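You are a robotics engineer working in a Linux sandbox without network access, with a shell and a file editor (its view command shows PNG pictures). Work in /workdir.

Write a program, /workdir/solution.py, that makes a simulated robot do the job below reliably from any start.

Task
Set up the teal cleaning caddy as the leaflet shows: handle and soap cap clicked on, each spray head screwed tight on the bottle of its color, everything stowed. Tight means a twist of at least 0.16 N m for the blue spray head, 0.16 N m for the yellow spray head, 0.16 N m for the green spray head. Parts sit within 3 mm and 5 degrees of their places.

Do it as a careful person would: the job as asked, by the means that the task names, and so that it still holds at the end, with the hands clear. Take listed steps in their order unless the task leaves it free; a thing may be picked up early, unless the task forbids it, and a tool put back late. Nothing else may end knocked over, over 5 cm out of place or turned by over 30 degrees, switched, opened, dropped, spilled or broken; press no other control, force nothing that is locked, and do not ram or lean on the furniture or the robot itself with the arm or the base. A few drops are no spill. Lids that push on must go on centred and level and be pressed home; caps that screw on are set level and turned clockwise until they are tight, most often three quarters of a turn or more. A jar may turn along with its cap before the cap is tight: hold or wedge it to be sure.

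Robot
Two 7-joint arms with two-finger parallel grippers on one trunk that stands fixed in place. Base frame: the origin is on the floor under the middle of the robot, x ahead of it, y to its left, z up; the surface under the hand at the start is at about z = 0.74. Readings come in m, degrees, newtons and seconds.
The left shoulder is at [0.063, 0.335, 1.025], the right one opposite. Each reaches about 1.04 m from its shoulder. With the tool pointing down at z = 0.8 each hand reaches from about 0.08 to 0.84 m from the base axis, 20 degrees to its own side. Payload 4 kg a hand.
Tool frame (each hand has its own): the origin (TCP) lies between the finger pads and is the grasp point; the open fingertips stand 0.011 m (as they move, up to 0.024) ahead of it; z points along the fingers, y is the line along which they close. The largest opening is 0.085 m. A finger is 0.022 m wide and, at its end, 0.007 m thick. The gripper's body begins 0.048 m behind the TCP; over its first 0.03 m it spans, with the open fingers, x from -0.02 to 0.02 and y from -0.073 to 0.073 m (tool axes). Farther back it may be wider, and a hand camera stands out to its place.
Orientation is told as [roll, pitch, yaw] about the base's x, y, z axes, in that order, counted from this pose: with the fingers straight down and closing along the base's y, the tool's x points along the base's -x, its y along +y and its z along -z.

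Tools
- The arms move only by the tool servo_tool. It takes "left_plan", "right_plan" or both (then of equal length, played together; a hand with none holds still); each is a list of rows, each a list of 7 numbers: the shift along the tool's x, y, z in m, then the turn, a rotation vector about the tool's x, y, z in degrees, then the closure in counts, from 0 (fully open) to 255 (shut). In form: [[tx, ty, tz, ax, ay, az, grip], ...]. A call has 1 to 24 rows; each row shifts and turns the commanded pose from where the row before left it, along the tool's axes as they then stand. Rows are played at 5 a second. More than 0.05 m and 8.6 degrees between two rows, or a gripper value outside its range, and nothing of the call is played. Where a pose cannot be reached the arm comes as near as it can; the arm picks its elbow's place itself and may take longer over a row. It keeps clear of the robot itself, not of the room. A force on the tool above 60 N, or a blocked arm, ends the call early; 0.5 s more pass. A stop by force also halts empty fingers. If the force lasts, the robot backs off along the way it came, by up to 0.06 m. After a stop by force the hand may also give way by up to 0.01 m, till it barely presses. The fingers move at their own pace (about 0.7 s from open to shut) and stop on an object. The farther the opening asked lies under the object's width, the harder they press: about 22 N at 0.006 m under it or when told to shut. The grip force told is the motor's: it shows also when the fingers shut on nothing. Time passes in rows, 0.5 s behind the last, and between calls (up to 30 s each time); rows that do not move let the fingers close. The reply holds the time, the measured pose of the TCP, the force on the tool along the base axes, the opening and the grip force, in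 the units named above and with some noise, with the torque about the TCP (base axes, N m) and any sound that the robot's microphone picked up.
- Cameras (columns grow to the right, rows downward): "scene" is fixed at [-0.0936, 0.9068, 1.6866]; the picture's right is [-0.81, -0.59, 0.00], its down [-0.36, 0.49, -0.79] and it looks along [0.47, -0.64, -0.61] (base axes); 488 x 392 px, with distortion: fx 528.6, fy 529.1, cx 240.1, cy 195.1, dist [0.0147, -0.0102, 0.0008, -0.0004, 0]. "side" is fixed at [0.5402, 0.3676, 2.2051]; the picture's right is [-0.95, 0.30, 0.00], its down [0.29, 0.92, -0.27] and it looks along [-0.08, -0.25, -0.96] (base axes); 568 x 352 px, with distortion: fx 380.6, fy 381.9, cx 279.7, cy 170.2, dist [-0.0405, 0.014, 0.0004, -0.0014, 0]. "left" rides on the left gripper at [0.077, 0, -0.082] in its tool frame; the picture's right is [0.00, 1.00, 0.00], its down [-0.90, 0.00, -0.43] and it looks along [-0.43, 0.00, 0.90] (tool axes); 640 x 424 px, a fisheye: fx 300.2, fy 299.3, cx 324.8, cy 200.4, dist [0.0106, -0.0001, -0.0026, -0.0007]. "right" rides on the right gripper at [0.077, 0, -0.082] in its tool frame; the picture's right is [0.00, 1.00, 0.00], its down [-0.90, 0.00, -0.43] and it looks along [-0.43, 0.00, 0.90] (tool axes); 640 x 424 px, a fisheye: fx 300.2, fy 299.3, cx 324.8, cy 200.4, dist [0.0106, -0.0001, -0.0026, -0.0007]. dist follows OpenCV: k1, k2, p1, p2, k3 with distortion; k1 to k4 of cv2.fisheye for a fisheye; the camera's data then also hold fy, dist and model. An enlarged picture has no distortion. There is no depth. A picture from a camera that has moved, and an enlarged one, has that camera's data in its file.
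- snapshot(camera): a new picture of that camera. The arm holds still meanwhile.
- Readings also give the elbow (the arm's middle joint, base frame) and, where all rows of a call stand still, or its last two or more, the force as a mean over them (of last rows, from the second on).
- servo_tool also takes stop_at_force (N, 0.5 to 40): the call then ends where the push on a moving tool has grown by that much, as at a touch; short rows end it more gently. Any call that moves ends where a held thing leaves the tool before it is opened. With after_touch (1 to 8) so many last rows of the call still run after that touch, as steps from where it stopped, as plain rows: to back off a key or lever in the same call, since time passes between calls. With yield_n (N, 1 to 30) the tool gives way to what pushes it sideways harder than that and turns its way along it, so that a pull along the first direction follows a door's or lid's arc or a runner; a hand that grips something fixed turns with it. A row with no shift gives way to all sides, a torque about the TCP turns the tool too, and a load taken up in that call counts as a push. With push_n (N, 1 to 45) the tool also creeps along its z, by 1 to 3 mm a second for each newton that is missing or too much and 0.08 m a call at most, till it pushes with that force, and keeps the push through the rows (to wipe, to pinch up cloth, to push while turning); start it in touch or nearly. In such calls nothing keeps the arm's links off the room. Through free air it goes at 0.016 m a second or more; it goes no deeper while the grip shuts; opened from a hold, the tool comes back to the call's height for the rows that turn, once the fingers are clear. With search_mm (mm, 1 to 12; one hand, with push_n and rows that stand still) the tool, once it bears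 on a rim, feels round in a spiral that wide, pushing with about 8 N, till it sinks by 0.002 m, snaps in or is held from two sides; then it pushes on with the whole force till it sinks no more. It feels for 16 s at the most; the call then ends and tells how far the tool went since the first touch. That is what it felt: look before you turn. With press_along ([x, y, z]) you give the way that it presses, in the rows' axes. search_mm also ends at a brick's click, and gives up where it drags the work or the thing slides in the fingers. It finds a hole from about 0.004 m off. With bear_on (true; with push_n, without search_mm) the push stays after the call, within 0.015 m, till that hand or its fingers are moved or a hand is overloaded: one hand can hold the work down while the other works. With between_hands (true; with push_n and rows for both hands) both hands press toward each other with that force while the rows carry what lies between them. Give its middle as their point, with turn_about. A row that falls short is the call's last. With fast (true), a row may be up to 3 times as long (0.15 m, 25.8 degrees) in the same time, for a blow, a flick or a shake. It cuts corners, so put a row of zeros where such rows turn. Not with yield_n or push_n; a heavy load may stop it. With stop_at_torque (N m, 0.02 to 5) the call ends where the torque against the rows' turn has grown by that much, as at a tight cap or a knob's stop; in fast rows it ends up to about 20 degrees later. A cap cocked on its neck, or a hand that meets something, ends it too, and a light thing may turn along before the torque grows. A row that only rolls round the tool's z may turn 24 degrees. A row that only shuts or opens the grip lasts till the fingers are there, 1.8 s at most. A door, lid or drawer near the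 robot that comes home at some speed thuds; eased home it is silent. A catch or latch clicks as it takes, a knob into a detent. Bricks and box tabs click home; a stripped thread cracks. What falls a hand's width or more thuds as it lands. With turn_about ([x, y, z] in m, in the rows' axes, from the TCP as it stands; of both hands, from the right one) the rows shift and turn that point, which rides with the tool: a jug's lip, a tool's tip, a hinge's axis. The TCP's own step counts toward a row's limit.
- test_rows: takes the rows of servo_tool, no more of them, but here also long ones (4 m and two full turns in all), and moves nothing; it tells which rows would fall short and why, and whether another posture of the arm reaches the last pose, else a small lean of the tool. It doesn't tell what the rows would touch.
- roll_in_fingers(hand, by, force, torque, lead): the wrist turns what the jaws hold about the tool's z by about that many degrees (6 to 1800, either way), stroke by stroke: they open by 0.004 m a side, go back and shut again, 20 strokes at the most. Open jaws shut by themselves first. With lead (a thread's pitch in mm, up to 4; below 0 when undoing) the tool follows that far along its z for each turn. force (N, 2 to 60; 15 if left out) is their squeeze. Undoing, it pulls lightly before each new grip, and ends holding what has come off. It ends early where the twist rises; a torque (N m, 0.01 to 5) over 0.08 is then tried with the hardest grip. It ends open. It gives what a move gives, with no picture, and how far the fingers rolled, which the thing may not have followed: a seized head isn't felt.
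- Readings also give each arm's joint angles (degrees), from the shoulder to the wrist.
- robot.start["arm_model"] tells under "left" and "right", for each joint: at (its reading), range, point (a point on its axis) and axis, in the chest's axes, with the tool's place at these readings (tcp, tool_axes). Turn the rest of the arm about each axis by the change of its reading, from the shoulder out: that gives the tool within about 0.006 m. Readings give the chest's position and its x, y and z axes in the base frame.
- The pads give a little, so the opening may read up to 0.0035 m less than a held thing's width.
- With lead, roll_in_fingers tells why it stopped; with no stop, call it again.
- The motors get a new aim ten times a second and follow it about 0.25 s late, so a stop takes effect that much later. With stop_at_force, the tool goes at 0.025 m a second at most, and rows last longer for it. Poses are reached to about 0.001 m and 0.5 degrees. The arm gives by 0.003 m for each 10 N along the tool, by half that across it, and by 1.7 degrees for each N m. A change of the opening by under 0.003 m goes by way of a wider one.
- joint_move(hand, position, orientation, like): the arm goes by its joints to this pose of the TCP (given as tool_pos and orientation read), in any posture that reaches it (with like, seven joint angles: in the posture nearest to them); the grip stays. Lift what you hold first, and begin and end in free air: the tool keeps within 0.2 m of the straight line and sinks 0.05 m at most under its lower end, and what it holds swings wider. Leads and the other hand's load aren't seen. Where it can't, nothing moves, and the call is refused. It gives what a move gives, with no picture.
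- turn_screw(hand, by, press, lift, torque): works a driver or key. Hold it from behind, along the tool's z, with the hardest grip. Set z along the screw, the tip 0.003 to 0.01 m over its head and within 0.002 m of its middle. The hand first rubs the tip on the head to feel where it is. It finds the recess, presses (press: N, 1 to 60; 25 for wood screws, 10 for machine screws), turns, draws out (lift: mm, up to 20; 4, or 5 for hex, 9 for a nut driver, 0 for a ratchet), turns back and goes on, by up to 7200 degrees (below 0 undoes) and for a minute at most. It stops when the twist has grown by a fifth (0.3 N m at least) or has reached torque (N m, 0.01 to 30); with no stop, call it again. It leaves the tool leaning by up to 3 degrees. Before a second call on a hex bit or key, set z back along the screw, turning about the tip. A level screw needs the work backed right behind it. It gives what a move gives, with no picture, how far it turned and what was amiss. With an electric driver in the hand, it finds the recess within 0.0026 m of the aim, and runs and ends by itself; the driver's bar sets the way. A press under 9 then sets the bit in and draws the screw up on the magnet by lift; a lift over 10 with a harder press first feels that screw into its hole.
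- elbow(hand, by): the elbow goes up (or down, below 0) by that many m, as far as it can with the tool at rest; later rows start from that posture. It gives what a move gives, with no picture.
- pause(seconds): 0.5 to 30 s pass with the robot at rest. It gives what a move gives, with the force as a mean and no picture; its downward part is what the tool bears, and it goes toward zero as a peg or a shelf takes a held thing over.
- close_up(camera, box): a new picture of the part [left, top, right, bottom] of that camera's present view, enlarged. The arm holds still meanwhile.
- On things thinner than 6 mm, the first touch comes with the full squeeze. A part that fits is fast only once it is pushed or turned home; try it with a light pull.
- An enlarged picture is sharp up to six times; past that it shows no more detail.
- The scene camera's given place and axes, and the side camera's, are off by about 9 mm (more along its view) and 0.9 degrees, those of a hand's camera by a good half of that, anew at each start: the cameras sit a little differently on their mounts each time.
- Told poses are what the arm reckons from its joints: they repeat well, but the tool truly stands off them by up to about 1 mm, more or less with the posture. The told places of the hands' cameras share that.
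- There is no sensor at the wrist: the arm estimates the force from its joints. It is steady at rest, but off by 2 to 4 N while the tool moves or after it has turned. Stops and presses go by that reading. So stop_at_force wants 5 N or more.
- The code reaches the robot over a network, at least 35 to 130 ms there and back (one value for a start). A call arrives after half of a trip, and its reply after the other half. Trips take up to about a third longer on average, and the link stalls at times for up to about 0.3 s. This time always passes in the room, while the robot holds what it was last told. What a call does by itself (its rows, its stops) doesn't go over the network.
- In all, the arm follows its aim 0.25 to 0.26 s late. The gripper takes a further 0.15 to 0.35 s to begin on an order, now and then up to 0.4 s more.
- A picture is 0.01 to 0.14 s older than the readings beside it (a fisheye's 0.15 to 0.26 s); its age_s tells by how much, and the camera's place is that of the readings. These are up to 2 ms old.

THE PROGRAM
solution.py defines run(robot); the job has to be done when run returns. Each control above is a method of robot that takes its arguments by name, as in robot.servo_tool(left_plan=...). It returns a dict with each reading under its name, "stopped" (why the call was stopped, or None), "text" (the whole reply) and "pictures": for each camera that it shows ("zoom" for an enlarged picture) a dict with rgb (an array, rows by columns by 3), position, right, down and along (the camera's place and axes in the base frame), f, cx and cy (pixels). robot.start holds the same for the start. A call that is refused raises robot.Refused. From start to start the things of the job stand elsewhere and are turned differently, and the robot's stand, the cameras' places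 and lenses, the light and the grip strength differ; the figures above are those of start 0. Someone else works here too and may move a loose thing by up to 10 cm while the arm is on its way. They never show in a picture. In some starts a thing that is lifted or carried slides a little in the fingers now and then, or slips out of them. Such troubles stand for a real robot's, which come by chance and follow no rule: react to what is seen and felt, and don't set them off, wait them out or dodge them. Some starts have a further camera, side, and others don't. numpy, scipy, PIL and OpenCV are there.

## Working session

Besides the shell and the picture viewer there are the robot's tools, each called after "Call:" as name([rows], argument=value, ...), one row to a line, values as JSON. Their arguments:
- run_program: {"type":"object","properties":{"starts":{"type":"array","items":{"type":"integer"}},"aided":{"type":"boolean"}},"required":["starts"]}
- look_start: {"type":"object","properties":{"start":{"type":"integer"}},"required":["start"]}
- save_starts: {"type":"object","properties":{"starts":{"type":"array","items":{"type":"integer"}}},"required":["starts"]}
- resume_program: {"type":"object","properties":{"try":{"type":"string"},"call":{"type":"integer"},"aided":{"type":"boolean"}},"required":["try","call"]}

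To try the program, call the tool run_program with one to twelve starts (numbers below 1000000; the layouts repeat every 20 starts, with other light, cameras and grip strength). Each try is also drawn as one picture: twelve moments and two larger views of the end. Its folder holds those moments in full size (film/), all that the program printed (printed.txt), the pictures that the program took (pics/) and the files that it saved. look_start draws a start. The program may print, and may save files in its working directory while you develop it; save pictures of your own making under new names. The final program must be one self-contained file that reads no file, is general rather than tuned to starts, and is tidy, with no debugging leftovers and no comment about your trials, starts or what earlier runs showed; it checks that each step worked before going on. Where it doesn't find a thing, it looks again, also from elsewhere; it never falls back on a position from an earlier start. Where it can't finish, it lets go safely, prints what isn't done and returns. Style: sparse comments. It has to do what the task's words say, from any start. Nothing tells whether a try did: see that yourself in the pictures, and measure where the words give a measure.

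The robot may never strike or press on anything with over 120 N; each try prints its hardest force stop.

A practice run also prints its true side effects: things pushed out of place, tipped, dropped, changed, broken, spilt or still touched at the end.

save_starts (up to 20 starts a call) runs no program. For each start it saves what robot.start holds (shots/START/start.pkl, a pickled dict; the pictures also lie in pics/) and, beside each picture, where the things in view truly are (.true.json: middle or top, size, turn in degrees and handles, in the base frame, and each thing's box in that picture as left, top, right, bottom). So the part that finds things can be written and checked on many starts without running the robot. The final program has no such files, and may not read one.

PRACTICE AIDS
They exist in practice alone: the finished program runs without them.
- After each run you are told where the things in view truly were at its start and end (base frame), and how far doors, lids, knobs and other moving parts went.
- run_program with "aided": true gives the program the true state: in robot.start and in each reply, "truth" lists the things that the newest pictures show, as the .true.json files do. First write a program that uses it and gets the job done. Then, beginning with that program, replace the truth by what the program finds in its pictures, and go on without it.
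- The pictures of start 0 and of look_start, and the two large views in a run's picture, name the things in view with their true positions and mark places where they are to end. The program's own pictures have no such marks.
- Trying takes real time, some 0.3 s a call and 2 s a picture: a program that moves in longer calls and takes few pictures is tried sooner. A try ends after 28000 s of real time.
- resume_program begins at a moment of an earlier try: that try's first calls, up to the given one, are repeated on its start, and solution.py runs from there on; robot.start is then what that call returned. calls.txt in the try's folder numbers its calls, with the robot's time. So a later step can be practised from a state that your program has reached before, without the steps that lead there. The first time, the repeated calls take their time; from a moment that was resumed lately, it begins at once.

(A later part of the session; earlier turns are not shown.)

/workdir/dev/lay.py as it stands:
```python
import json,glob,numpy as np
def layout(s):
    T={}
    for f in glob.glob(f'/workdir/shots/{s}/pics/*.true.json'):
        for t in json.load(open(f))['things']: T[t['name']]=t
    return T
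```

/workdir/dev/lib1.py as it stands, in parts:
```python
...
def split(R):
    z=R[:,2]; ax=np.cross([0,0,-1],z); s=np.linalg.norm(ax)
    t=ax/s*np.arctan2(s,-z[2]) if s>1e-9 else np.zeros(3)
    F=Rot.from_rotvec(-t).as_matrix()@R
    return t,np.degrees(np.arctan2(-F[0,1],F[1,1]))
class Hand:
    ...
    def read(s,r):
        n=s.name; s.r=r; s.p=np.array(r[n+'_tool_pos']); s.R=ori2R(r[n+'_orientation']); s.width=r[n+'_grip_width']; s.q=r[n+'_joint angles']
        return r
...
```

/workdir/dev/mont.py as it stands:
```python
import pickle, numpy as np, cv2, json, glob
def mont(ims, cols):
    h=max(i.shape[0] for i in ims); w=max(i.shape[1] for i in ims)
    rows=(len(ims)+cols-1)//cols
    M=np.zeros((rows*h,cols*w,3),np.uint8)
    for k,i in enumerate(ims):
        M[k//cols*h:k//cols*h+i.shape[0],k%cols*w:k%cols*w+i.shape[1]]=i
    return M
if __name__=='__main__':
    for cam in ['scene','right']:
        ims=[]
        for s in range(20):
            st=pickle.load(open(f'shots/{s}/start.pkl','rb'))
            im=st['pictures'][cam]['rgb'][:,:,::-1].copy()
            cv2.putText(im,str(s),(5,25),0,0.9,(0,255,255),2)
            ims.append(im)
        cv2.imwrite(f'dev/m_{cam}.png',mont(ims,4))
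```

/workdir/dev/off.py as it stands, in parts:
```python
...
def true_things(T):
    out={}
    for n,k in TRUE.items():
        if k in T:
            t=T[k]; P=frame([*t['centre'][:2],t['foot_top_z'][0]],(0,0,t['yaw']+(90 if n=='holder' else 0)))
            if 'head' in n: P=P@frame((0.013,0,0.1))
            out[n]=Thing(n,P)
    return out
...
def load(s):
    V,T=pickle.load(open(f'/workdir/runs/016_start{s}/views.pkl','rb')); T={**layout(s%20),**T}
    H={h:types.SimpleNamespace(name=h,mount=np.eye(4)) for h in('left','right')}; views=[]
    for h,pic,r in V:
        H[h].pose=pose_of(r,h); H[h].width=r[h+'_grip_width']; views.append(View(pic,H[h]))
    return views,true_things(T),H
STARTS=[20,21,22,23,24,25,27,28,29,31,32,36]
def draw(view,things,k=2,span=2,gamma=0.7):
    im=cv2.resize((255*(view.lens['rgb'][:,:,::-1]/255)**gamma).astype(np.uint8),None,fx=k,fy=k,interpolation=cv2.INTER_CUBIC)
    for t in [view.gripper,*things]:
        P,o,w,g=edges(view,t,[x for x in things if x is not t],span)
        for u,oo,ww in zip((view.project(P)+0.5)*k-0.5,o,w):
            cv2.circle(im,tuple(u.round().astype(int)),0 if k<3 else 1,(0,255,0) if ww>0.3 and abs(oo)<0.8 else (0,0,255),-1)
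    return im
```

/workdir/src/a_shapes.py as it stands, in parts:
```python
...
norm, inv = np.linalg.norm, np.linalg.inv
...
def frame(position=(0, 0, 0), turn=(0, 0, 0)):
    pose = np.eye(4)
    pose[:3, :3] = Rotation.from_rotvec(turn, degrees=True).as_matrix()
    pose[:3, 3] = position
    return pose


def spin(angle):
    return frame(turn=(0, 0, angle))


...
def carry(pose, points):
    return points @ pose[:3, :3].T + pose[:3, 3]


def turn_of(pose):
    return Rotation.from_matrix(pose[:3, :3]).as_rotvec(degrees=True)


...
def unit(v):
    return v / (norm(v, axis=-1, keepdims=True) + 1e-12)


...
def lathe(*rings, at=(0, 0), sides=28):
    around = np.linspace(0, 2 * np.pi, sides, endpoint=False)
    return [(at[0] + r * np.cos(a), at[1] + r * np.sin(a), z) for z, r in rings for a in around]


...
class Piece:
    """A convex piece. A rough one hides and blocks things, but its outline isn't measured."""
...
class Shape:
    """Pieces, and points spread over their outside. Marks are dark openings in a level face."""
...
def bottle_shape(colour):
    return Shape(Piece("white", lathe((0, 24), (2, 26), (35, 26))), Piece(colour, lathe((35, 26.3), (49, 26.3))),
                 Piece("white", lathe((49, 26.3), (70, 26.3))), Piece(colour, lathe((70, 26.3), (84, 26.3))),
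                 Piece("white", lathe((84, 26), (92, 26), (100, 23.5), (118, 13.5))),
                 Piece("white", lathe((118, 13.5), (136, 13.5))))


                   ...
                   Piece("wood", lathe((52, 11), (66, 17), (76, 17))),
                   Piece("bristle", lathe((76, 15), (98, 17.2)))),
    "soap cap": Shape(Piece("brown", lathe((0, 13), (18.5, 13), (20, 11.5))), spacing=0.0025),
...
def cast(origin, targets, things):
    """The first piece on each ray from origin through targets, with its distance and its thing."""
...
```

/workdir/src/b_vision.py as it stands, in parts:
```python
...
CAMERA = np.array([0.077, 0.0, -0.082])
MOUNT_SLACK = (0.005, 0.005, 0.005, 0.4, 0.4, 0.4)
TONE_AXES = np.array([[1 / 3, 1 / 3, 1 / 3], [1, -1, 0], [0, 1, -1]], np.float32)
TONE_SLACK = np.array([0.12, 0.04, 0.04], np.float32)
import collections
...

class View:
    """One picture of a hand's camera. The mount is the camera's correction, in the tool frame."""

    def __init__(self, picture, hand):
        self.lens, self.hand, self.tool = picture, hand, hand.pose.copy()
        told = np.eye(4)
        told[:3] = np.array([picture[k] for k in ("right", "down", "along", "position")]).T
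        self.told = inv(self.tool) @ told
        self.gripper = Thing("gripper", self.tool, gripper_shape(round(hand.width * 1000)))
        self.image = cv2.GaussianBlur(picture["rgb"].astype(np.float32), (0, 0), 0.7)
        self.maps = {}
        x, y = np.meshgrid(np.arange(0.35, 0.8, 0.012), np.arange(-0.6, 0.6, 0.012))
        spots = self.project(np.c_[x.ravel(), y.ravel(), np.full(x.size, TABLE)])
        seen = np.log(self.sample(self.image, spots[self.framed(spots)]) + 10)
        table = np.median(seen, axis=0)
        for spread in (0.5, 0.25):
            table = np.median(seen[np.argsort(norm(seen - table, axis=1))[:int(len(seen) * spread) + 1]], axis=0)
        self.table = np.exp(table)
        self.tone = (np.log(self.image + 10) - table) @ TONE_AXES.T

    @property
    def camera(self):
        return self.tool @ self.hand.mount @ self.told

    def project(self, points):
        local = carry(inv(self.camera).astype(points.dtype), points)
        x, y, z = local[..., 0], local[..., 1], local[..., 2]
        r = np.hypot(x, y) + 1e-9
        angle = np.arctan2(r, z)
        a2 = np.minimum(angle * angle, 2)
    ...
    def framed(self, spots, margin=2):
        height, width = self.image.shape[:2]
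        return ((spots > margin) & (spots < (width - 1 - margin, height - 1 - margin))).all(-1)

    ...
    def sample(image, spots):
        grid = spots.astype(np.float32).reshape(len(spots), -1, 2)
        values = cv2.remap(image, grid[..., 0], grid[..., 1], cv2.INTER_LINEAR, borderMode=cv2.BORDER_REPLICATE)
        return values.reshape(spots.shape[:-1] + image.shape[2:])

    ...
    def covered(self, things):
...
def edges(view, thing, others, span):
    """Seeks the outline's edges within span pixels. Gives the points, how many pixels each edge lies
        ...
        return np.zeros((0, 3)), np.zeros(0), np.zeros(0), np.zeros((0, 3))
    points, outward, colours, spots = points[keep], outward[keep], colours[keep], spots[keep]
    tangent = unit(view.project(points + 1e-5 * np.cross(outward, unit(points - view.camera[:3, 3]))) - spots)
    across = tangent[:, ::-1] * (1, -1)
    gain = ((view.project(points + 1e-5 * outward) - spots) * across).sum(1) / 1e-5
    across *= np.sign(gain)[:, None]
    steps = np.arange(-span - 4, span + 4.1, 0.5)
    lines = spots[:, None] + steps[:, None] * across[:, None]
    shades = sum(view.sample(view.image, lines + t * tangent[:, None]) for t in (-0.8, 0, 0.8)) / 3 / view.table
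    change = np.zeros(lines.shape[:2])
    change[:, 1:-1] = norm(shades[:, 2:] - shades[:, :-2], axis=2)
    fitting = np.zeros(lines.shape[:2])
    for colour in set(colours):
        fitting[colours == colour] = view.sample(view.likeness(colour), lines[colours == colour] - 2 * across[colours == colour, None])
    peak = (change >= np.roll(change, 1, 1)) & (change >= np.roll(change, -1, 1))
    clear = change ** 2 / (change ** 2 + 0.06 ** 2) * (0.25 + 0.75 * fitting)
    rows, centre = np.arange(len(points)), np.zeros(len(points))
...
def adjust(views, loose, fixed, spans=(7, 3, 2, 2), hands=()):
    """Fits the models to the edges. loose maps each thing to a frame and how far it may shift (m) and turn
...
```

View /workdir/dev/t.png

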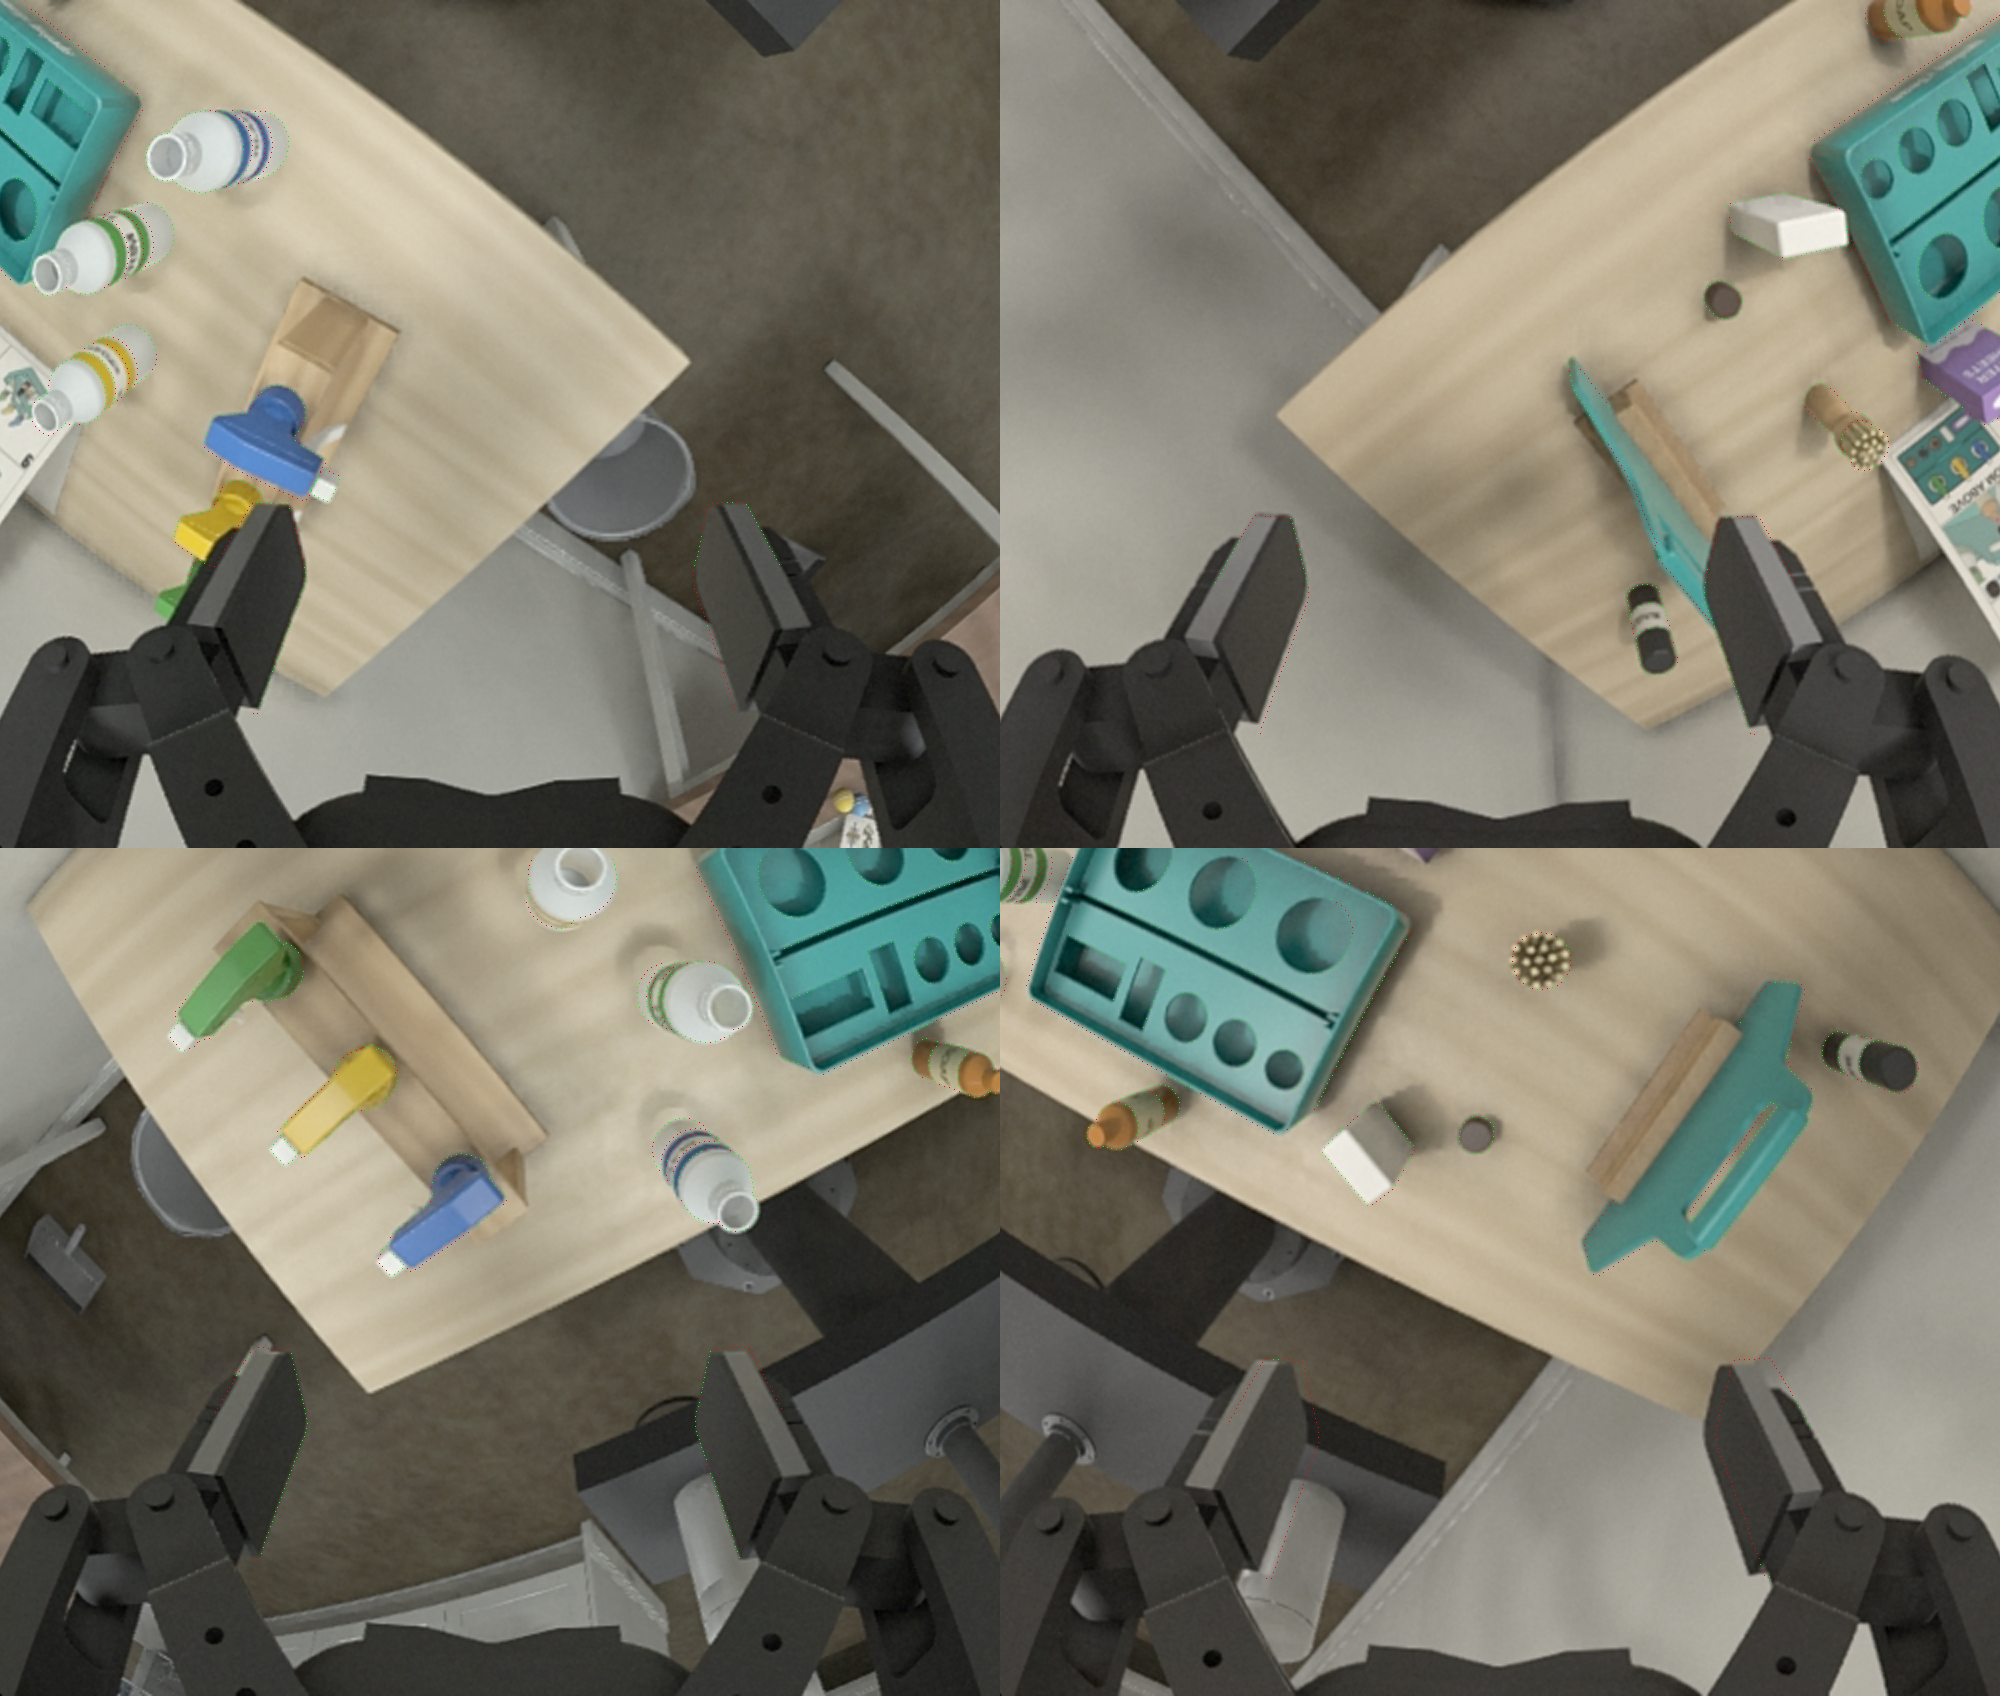

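```bash
cd /workdir && cat > dev/t2.py <<'E'
from off import *
import collections
cal=pickle.load(open('dev/cal.pkl','rb')); D=collections.defaultdict(list)
for s in STARTS:
    V,T,H=load(s)
    for h in H: H[h].mount=cal[s][0][h]
    for n in T: T[n].pose=cal[s][1][n]
    if s in(21,27): print([np.r_[v.told[:3,3]*1000,turn_of(v.told@inv(V[0].told))].round(1).tolist() for v in V])
    print(s,[v.table.round().astype(int).tolist() for v in V])
    for v in V:
        eye=v.camera[:3,3]; sc=[v.gripper,*T.values()]
        for t in sc:
            P=carry(t.pose,t.shape.points); k=(unit(eye-P)*(t.shape.normals@t.pose[:3,:3].T)).sum(1)>0.2; P=P[k][:500]; own=t.shape.owner[k][:500]
            ok=v.framed(v.project(P))&(norm(P-eye,axis=1)<0.6)
            for d in np.r_[v.camera[:3,:2].T,-v.camera[:3,:2].T]:
                _,hit,_=cast(eye,P+d*norm(P-eye,axis=1)[:,None]*1.3/300,sc); ok&=np.array([h is not None and h.colour==t.shape.pieces[o].colour for h,o in zip(hit,own)])
            if not ok.any(): continue
            val=v.sample(v.tone,v.project(P[ok]))
            for o,x in zip(own[ok],val):
                c=t.shape.pieces[o].colour; D[c+('/'+t.name.split()[-1] if c in('white','wood','black','blue','yellow','green') else '')].append(x)
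        x,y=np.meshgrid(np.arange(.48,.75,.01),np.arange(-.55,.55,.01)); P=np.c_[x.ravel(),y.ravel(),np.full(x.size,.74)]; u=v.project(P); k=v.framed(u); u=u[k]; u=u[~v.covered(list(T.values()))[u[:,1].astype(int),u[:,0].astype(int)]]
        D['table']+=list(v.sample(v.tone,u))
D={k:np.array(v) for k,v in D.items()}; pickle.dump(D,open('dev/tones.pkl','wb'))
for k in sorted(D): print('%-14s'%k,'%6d'%len(D[k]),*[np.percentile(D[k][:,i],[3,15,50,85,97]).round(2) for i in range(3)])
E
export OMP_NUM_THREADS=1 OPENBLAS_NUM_THREADS=1; python3 dev/t2.py
```

```text
20 [[157, 141, 107], [140, 130, 103], [154, 135, 102], [131, 121, 95], [142, 126, 97], [121, 112, 88]]
[[77.1, -0.1, -81.4, -0.0, 0.0, 0.0], [77.2, 1.3, -81.2, -0.0, 0.1, -0.0], [77.0, 0.1, -81.7, -0.1, 0.0, 0.0], [78.2, 0.9, -80.8, 0.0, -0.0, -0.0], [76.6, -0.3, -81.5, -0.1, -0.2, -0.0], [77.2, -1.7, -80.9, 0.0, -0.1, -0.1]]
21 [[161, 149, 121], [155, 139, 110], [176, 164, 133], [170, 153, 123], [174, 162, 133], [158, 144, 116]]
22 [[142, 131, 106], [137, 133, 109], [141, 130, 104], [146, 142, 115], [154, 142, 115], [132, 128, 105]]
23 [[169, 151, 123], [168, 149, 119], [181, 164, 134], [168, 150, 119], [156, 142, 116], [156, 141, 112]]
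24 [[151, 147, 122], [140, 134, 112], [171, 166, 139], [158, 152, 126], [156, 150, 125], [134, 129, 109]]
25 [[186, 172, 141], [181, 155, 122], [175, 162, 133], [183, 158, 123], [184, 171, 142], [163, 141, 112]]
[[77.0, -0.2, -81.6, -0.0, -0.0, 0.0], [77.9, -1.0, -81.2, -0.0, 0.0, 0.1], [77.1, -0.1, -81.3, -0.1, 0.0, 0.0], [76.7, -1.6, -81.0, -0.0, -0.1, -0.0], [76.8, 0.3, -81.6, -0.2, -0.1, 0.0], [75.3, 0.7, -80.9, -0.1, -0.2, 0.0]]
27 [[141, 128, 103], [109, 100, 82], [167, 151, 122], [112, 102, 82], [163, 147, 117], [102, 93, 75]]
28 [[144, 136, 117], [138, 126, 106], [188, 177, 150], [129, 116, 96], [172, 163, 141], [124, 113, 94]]
29 [[147, 133, 108], [138, 129, 108], [153, 140, 114], [145, 135, 113], [162, 149, 123], [124, 116, 97]]
31 [[141, 133, 108], [147, 137, 113], [141, 133, 110], [142, 132, 109], [130, 122, 100], [136, 126, 104]]
32 [[123, 121, 103], [126, 118, 102], [151, 147, 125], [125, 116, 99], [145, 142, 124], [148, 138, 118]]
36 [[160, 150, 124], [164, 152, 123], [174, 163, 135], [148, 137, 110], [164, 154, 128], [130, 119, 95]]
black/gripper    9204 [-2.07 -1.67 -1.21 -0.55  0.11] [-0.13 -0.1  -0.08 -0.05 -0.  ] [-0.2  -0.17 -0.14 -0.1  -0.02]
black/roll       4594 [-1.44 -1.26 -1.03 -0.77 -0.53] [-0.17 -0.11 -0.06 -0.01  0.01] [-0.2  -0.17 -0.08 -0.01  0.03]
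blue/bottle      1110 [-0.87 -0.75 -0.51 -0.21  0.01] [-0.57 -0.49 -0.31 -0.16 -0.1 ] [-0.68 -0.62 -0.47 -0.27 -0.15]
blue/head        7951 [-1.07 -0.84 -0.53 -0.17 -0.02] [-0.59 -0.53 -0.42 -0.28 -0.12] [-0.72 -0.7  -0.63 -0.5  -0.3 ]
bristle          2741 [-0.91 -0.61 -0.33 -0.07  0.12] [-0.08 -0.02 -0.    0.02  0.05] [-0.03  0.07  0.15  0.2   0.26]
brown            4008 [-1.38 -1.16 -0.85 -0.49 -0.24] [-0.02 -0.    0.05  0.07  0.1 ] [-0.15 -0.12 -0.05  0.03  0.07]
cream            3171 [-0.59 -0.41 -0.22  0.03  0.18] [-0.06 -0.03 -0.01  0.02  0.06] [0.05 0.08 0.11 0.15 0.19]
green/bottle     1109 [-0.9  -0.78 -0.55 -0.23  0.03] [-0.64 -0.55 -0.36 -0.21 -0.13] [-0.06  0.06  0.24  0.46  0.56]
green/head       5090 [-1.16 -0.91 -0.54 -0.19  0.04] [-0.68 -0.63 -0.55 -0.39 -0.1 ] [0.   0.31 0.49 0.58 0.64]
orange           4644 [-1.03 -0.81 -0.53 -0.3   0.01] [0.07 0.21 0.31 0.37 0.39] [0.06 0.22 0.4  0.52 0.6 ]
purple          13653 [-0.74 -0.46 -0.13  0.17  0.55] [-0.1  -0.03  0.08  0.14  0.16] [-0.64 -0.6  -0.46 -0.24 -0.19]
table           79052 [-1.12 -0.22 -0.01  0.13  0.3 ] [-0.08 -0.01 -0.    0.01  0.02] [-0.15 -0.03 -0.    0.02  0.04]
teal            30794 [-1.29 -0.82 -0.48 -0.25 -0.03] [-1.21 -1.05 -0.84 -0.55 -0.31] [-0.2  -0.19 -0.17 -0.12 -0.06]
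tube               44 [-0.39 -0.33 -0.12  0.06  0.12] [-0.02 -0.01  0.01  0.04  0.05] [-0.09 -0.07 -0.03  0.    0.02]
white/bottle    33660 [-0.35 -0.11  0.12  0.3   0.43] [-0.16 -0.13 -0.11 -0.07 -0.03] [-0.19 -0.18 -0.15 -0.08  0.03]
white/eraser     8897 [-0.44 -0.21  0.07  0.44  0.55] [-0.18 -0.1  -0.08 -0.05 -0.04] [-0.18 -0.17 -0.14 -0.08 -0.04]
white/head       1786 [-0.51 -0.17  0.15  0.41  0.57] [-0.12 -0.09 -0.06 -0.01  0.04] [-0.19 -0.16 -0.11 -0.02  0.23]
white/leaflet    1215 [-1.33 -0.48  0.16  0.39  0.53] [-0.67 -0.33 -0.08 -0.06 -0.05] [-0.22 -0.16 -0.14 -0.12 -0.08]
white/roll       1280 [-0.56 -0.43 -0.14  0.11  0.22] [-0.11 -0.07 -0.06 -0.04 -0.02] [-0.11 -0.1  -0.07 -0.03 -0.01]
wood/brush       2917 [-0.89 -0.67 -0.48 -0.24 -0.11] [0.04 0.08 0.1  0.12 0.14] [0.07 0.11 0.14 0.17 0.2 ]
wood/holder      1511 [-1.04 -0.78 -0.35 -0.18 -0.08] [-0.19  0.02  0.07  0.1   0.12] [-0.04  0.05  0.09  0.13  0.16]
wood/stand       5671 [-0.72 -0.46 -0.22  0.01  0.12] [0.03 0.06 0.08 0.11 0.14] [0.01 0.05 0.1  0.14 0.2 ]
yellow/bottle    1469 [-0.65 -0.5  -0.3  -0.05  0.21] [-0.08 -0.01  0.06  0.1   0.12] [-0.12  0.15  0.5   0.91  1.15]
yellow/head      7609 [-1.02 -0.75 -0.35 -0.01  0.17] [0.02 0.08 0.11 0.14 0.15] [0.14 0.64 0.98 1.21 1.37]
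```

```bash
cd /workdir && python3 - <<'E'
s=open('src/b_vision.py').read()
a=s.index("import collections"); b=s.index("class View:")
s=s[:a]+'''TONES = {  # ranges of lightness, red over green and green over blue, as logarithms relative to the table
    "teal": ((-1.4, 0.0), (-1.6, -0.42), (-0.24, -0.08)),
    "blue": ((-1.1, 0.0), (-0.8, -0.25), (-0.9, -0.42)),
    "yellow": ((-0.9, 0.2), (0.0, 0.17), (0.45, 1.8)),
    "green": ((-1.2, 0.1), (-0.9, -0.3), (0.18, 0.9)),
    "purple": ((-0.8, 0.3), (0.0, 0.2), (-0.75, -0.33)),
    "orange": ((-1.1, 0.0), (0.24, 0.5), (0.22, 0.8)),
    "cream": ((-0.5, 0.2), (-0.05, 0.03), (0.09, 0.2)),
    "bristle": ((-0.8, 0.15), (-0.04, 0.03), (0.1, 0.27)),
    "wood": ((-0.9, -0.15), (0.08, 0.15), (0.1, 0.21)),
    "white": ((-0.35, 0.8), (-0.17, -0.06), (-0.21, -0.08)),
    "black": ((-3.0, -0.75), (-0.17, -0.03), (-0.21, -0.02)),
    "brown": ((-1.6, -0.45), (0.01, 0.11), (-0.15, 0.03)),
    "tube": ((-0.4, 0.1), (-0.03, 0.05), (-0.1, 0.0)),
}


'''+s[b:]
s=s.replace("0.12, 0.04, 0.04","0.15, 0.04, 0.04")
s=s.replace('''        self.lens, self.hand, self.tool = picture, hand, hand.pose.copy()
        told = np.eye(4)
        told[:3] = np.array([picture[k] for k in ("right", "down", "along", "position")]).T
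        self.told = inv(self.tool) @ told
''','''        self.lens, self.hand = picture, hand
        told = np.eye(4)
        told[:3] = np.array([picture[k] for k in ("right", "down", "along", "position")]).T
        self.tool = told @ inv(LENS) if VAR else hand.pose.copy()
''').replace("self.hand.mount @ self.told","self.hand.mount @ LENS")
s=s.replace("MOUNT_SLACK =","VAR=1\nLENS = frame(CAMERA, (0, -25.5, 0)) @ spin(90)\nMOUNT_SLACK =")
open('src/b_vision.py','w').write(s)
E
cat > dev/t3.py <<'E'
import off
from off import *
np.set_printoptions(linewidth=200,suppress=True)
for VAR in(0,1):
  off.VAR=VAR; E=[]
  for s in STARTS[:8]:
    V,T,H=load(s); hands=list(H.values())
    if VAR==0: print(s,*[((np.array(v.lens['position'])-v.camera[:3,3])*1000).round(1) for v in V], turn_of(inv(V[0].camera)@np.r_[np.array([V[0].lens[k] for k in ("right", "down", "along", "position")]).T,[[0,0,0,1]]]).round(2))
    adjust(V[:4],{},[],(8,4,3),hands)
    old={n:t.pose.copy() for n,t in T.items()}
    free=[t for n,t in T.items() if n not in('stand','holder','leaflet')]
    adjust(V,{t:(frame(t.place),(.003,.003,.0002,.01,.01,1)) for t in free},[t for t in T.values() if t not in free],(5,3,2),hands)
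    E.append([1000*norm(t.place-old[t.name][:3,3]) for t in free])
  print(VAR,np.mean(E,0).round(1),np.mean(E))
E
export OMP_NUM_THREADS=1 OPENBLAS_NUM_THREADS=1; python3 dev/t3.py
```

```text
20 [-0.2  0.4 -0.4] [ 0.1  1.1 -1.2] [ 0.3  0.4 -0.7] [ 0.   1.  -0.5] [-0.3  0.2 -0.4] [ 0.2  0.9 -1. ] [ 0.04 -0.04 -0.05]
21 [-0.1 -0.1 -0.6] [-0.2  1.3 -0.8] [-0.1  0.1 -0.3] [-0.4  1.5 -1.2] [-0.2  0.5 -0.5] [-0.7  1.5 -1.1] [ 0.06 -0.05  0.08]
22 [ 1.3 -0.1 -2.6] [ 1.4  0.4 -1. ] [ 1.1  1.1 -2.5] [ 1.5  0.3 -0.7] [-0.9  0.9 -2.8] [ 1.1 -0.  -0.6] [-0.01  0.06 -0.03]
23 [ 0.2  0.2 -0.6] [ 1.9 -0.9 -0.8] [ 0.5  0.1 -0.5] [ 1.4 -0.6 -1.2] [ 0.   0.  -0.6] [ 1.7 -0.7 -0.8] [-0.04  0.04 -0.04]
24 [-0.1  0.1 -0.4] [-1.4  0.5 -0.9] [-0.4  0.1 -0.6] [-1.6  0.6 -1. ] [-0.2  0.1 -0.8] [-1.2  0.4 -0.6] [ 0.08  0.01 -0.04]
25 [ 0.6  0.1 -0.5] [ 1.  -1.2 -1. ] [ 0.3 -0.1 -0.3] [ 1.3 -0.6 -0.9] [ 0.2  0.4 -0.4] [ 1.1 -1.1 -0.8] [0.07 0.06 0.03]
27 [ 0.  -0.2 -0.4] [-0.9 -1.  -0.8] [-0.1 -0.1 -0.7] [-0.8 -1.4 -1. ] [-0.3 -0.2 -0.4] [-1.1 -1.5 -1.1] [ 0.08 -0.07 -0.07]
28 [ 0.2 -0.  -0.7] [ 1.2  0.3 -0.9] [ 0.1  0.5 -0.5] [ 1.3  0.2 -1. ] [ 0.2  0.2 -0.3] [ 1.  -0.1 -0.9] [ 0.   -0.05 -0.02]
0 [0.6 0.8 0.7 0.5 0.7 1.  0.8 0.7 0.9 1.7 0.9 2.  1.2 1.1] 0.978858976004009
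1 [1.2 1.6 1.1 1.1 1.3 1.5 1.  1.4 1.3 2.1 1.2 2.5 1.7 1.5] 1.4507662579307241
```

```bash
cd /workdir && python3 - <<'E'
s=open('src/b_vision.py').read()
s=s.replace('''        self.lens, self.hand = picture, hand
        told = np.eye(4)
        told[:3] = np.array([picture[k] for k in ("right", "down", "along", "position")]).T
        self.tool = told @ inv(LENS) if VAR else hand.pose.copy()
''','''        self.lens, self.hand, self.tool = picture, hand, hand.pose.copy()
''').replace("VAR=1\n","")
open('src/b_vision.py','w').write(s)
E
cat > dev/t4.py <<'E'
from off import *
import collections
D=collections.defaultdict(list); cal={}
for s in STARTS:
    V,T,H=load(s); hands=list(H.values())
    adjust(V[:4],{},[],(8,4,3),hands)
    old={n:t.pose.copy() for n,t in T.items()}
    free=[t for n,t in T.items() if n not in('stand','holder','leaflet')]
    adjust(V,{t:(frame(t.place),(.0006,.0006,.0001,.01,.01,.5)) for t in free},[t for t in T.values() if t not in free],(5,3,2),hands)
    cal[s]=({h.name:h.mount for h in hands},{n:t.pose for n,t in T.items()})
    for v in V:
        for t in free+[v.gripper]:
            P,o,w,g=edges(v,t,[x for x in T.values() if x is not t],3); k=(w>0.3)&(norm(g,axis=1)>600)
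            L=carry(inv(t.pose),P[k])*1000; n=unit(g[k])@t.pose[:3,:3]; mm=o[k]/norm(g[k],axis=1)*1000
            for l,nn,m in zip(L,n,mm):
                kind=t.name.split()[-1]
                if kind=='gripper': key=(kind,tuple(np.round(nn*[1,np.sign(l[1]),1]*1.2).astype(int).tolist()))
                elif abs(nn[2])<0.12: key=(kind,'side',int(l[2]//20*20))
                else: key=(kind,'up' if nn[2]>0 else 'down',int(np.round(l[2])) if kind not in('handle','head') else int(l[2]//10*10))
                D[key].append(m)
pickle.dump(cal,open('dev/cal.pkl','wb'))
last=None
for k in sorted(D,key=lambda k:(k[0],str(k[1]),k[-1])):
    if len(D[k])>70:
        if k[0]!=last: print('\n'+k[0],end=': '); last=k[0]
        q=np.percentile(D[k],[25,50,75]); print(*k[1:],'%.1f~%.1f |'%(q[1],(q[2]-q[0])/2),end=' ')
E
export OMP_NUM_THREADS=1 OPENBLAS_NUM_THREADS=1; python3 dev/t4.py
```

```text
bottle: down 2 -0.4~0.4 | down 35 -2.3~0.7 | down 49 -1.7~0.6 | down 70 -1.5~0.5 | down 84 -0.8~0.4 | side 0 0.1~1.0 | side 40 -0.1~0.8 | side 80 -0.2~0.4 | side 120 0.3~0.6 | up 92 0.2~0.4 | up 100 0.2~0.4 | up 136 -0.1~0.6 | 
box: side 0 -0.4~0.7 | side 20 -0.2~0.3 | side 40 -0.4~0.4 | side 60 -0.3~0.4 | side 80 -0.4~0.4 | up 100 -0.5~0.3 | 
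brush: down 2 0.0~0.4 | down 66 -1.0~0.6 | down 76 -0.1~1.9 | side 0 -0.6~0.7 | side 60 -0.2~0.7 | side 80 -2.4~1.7 | up 98 -3.1~0.7 | 
caddy: down 1 -2.2~1.1 | side 0 -0.5~0.9 | side 20 0.3~0.4 | side 40 0.0~0.8 | up 40 -0.1~0.3 | up 59 -2.1~0.5 | 
cap: down 0 -0.3~0.3 | side 0 -0.2~0.4 | up 18 -0.5~0.3 | 
eraser: down 2 -0.3~0.5 | side 0 -0.4~0.4 | side 20 -0.3~0.4 | side 40 -0.3~0.4 | side 60 -0.5~0.4 | side 80 -0.6~0.5 | up 93 -0.6~0.3 | 
gripper: (-1, -1, 0) -0.0~0.1 | (-1, 0, -1) -0.4~0.3 | (0, -1, 0) -0.1~0.1 | (0, -1, 1) 0.0~0.1 | (1, 0, 1) -0.7~0.3 | (1, 1, 0) -0.5~0.2 | 
handle: down 0 2.1~0.5 | down 140 -0.6~0.5 | side 0 -0.6~1.3 | side 20 -0.1~0.7 | side 40 0.0~0.5 | side 100 0.3~0.8 | side 120 0.1~1.0 | side 140 -0.3~1.4 | up 60 -1.2~0.7 | up 70 -0.7~0.7 | up 80 -0.4~0.6 | up 90 -0.1~0.5 | up 110 -1.6~0.7 | up 150 0.3~0.4 | up 160 0.4~0.5 | 
head: down -10 0.0~0.3 | down 0 0.0~0.4 | down 30 -0.2~0.5 | down 40 0.3~0.5 | down 50 0.1~0.6 | side 0 0.2~0.6 | side 20 -0.3~0.9 | side 40 -0.2~0.6 | up 10 0.2~0.7 | up 50 -0.9~0.7 | up 60 -1.0~0.3 | 
roll: down 31 0.2~0.3 | down 62 -0.3~0.3 | side 60 -0.7~0.4 | side 80 -0.5~0.4 | up 92 -1.0~0.3 | up 93 -1.0~0.3 | 
soap: down 2 -0.4~0.3 | down 29 0.0~0.4 | down 69 -0.1~0.2 | side 20 -0.1~0.6 | side 60 -0.4~0.3 | up 76 -0.4~0.3 | up 101 -0.8~0.3 | 
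```

```bash
cd /workdir && python3 - <<'E'
s=open('src/a_shapes.py').read()
a=s.index('    return Shape(Piece("white", lathe((0, 24)'); b=s.index('                 Piece("white", lathe((118, 13.5)')
s=s[:a]+'''    return Shape(Piece("white", lathe((0, 24), (2, 26), (40, 26))), Piece(colour, lathe((40, 26.3), (53.5, 26.3))),
                 Piece("white", lathe((53.5, 26.3), (72.7, 26.3))), Piece(colour, lathe((72.7, 26.3), (86.3, 26.3))),
                 Piece("white", lathe((86.3, 26), (93, 26), (101, 23.5), (118, 13.5))),
'''+s[b:]
s=s.replace('Piece("bristle", lathe((76, 15), (98, 17.2)))','Piece("bristle", lathe((76, 15), (98, 17.2)), True)')
open('src/a_shapes.py','w').write(s)
E
cat >> dev/off.py <<'E'
class Zoom(View):
    def __init__(s,pic):
        s.told=np.eye(4); s.told[:3]=np.array([pic[k] for k in("right","down","along","position")]).T
        h=types.SimpleNamespace(pose=s.told@inv(LENS),width=0.085,mount=np.eye(4)); View.__init__(s,pic,h)
    def project(s,P):
        l=carry(inv(s.told),P); return l[...,:2]/np.maximum(l[...,2:],1e-3)*s.lens['f']+[s.lens['cx'],s.lens['cy']]
E
cat > dev/t5.py <<'E'
from off import *
W=pickle.load(open('runs/015_start5/views.pkl','rb')); ims=[]
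for i in(11,14):
    v=Zoom(W[i][2]); c=true_things(layout(5))['caddy']
    adjust([v],{c:(frame(c.place),(.01,.01,.01,.3,.3,1))},[],(14,6,3,2))
    ims.append(draw(v,[c],k=3,gamma=1))
cv2.imwrite('dev/t.png',mont([ims[0][200:700,300:1700],ims[0][1450:1900,200:1600],ims[1][400:1550,0:1400][::1][np.r_[0:200,750:1150]]],1))
E
python3 dev/t5.py
```

```text
(no output)
```

View /workdir/dev/t.png

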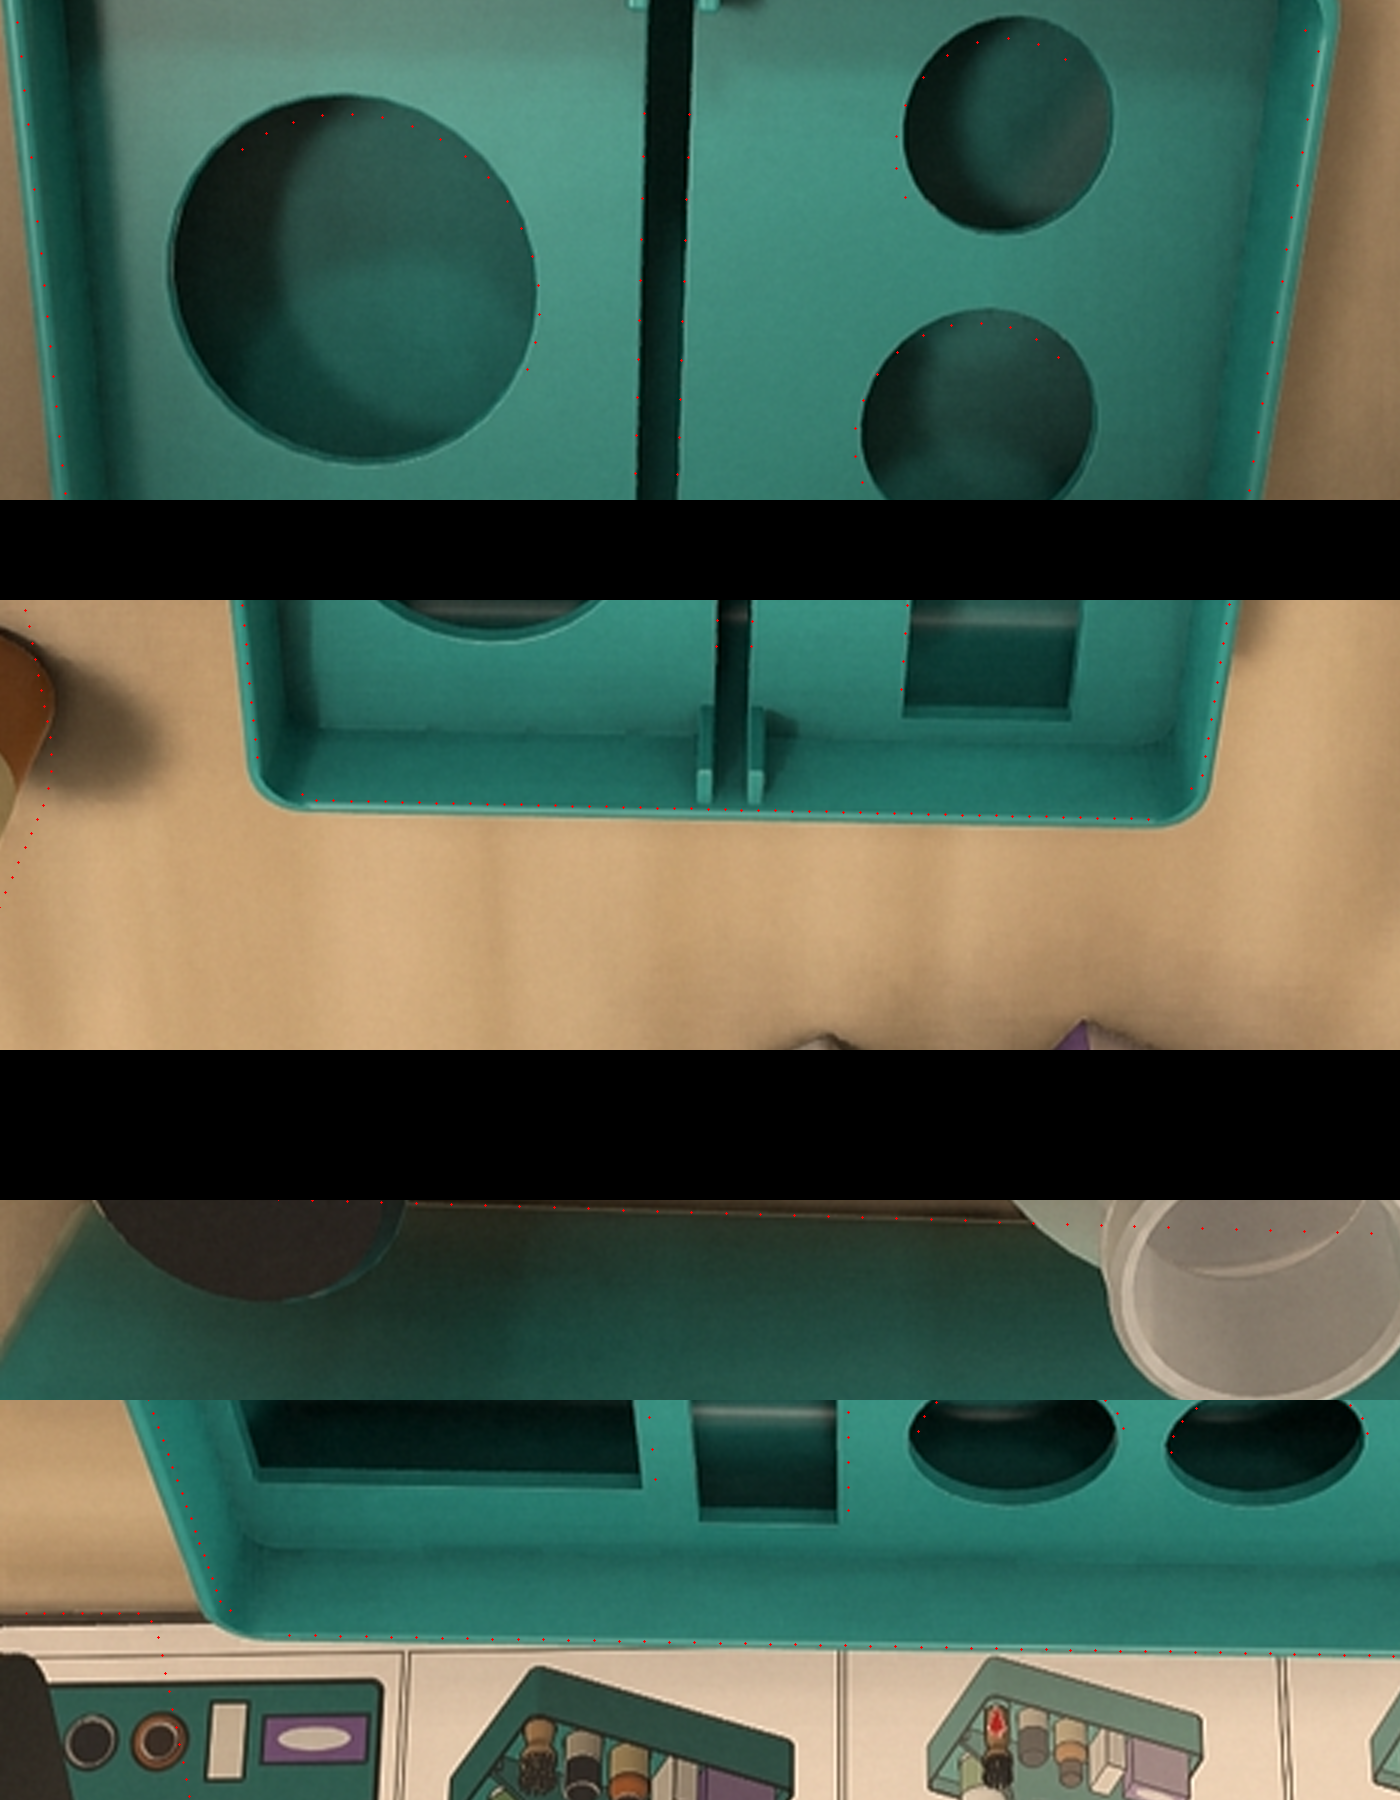

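```bash
cd /workdir && python3 - <<'E'
s=open('src/b_vision.py').read()
a=s.index('        x, y = np.meshgrid(np.arange(0.35'); b=s.index('    @property\n    def camera')
s=s[:a]+'''        if hand.table is None:
            hand.table = self.table_colour()
        self.tone = np.log((self.image + 10) / hand.table) @ TONE_AXES.T

    def table_colour(self):
        x, y = np.meshgrid(np.arange(0.35, 0.8, 0.012), np.arange(-0.6, 0.6, 0.012))
        spots = self.project(np.c_[x.ravel(), y.ravel(), np.full(x.size, TABLE)])
        seen = np.log(self.sample(self.image, spots[self.framed(spots)]) + 10)
        usual = np.median(seen, axis=0)
        for share in (0.5, 0.25):
            usual = np.median(seen[np.argsort(norm(seen - usual, axis=1))[:int(len(seen) * share) + 1]], axis=0)
        return np.exp(usual)

'''+s[b:]
s=s.replace("/ view.table","/ view.hand.table")
open('src/b_vision.py','w').write(s)
s=open('dev/off.py').read()
s=s.replace("SimpleNamespace(name=h,mount=np.eye(4))","SimpleNamespace(name=h,mount=np.eye(4),table=None)").replace("width=0.085,mount=np.eye(4))","width=0.085,mount=np.eye(4),table=np.float32(table))").replace("def __init__(s,pic):","def __init__(s,pic,table):")
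open('dev/off.py','w').write(s)
E
sed -i 's/Zoom(W\[i\]\[2\])/Zoom(W[i][2],(205,165,125))/' dev/t5.py; sed -i 's/^cv2.imwrite.*/cv2.imwrite("dev\/t.png",mont([ims[0][60:460,300:1700],ims[0][1450:1750,200:1600],ims[1][400:1550,0:1400][np.r_[0:130,850:1050]]],1))/' dev/t5.py; python3 dev/t5.py
```

```text
(no output)
```

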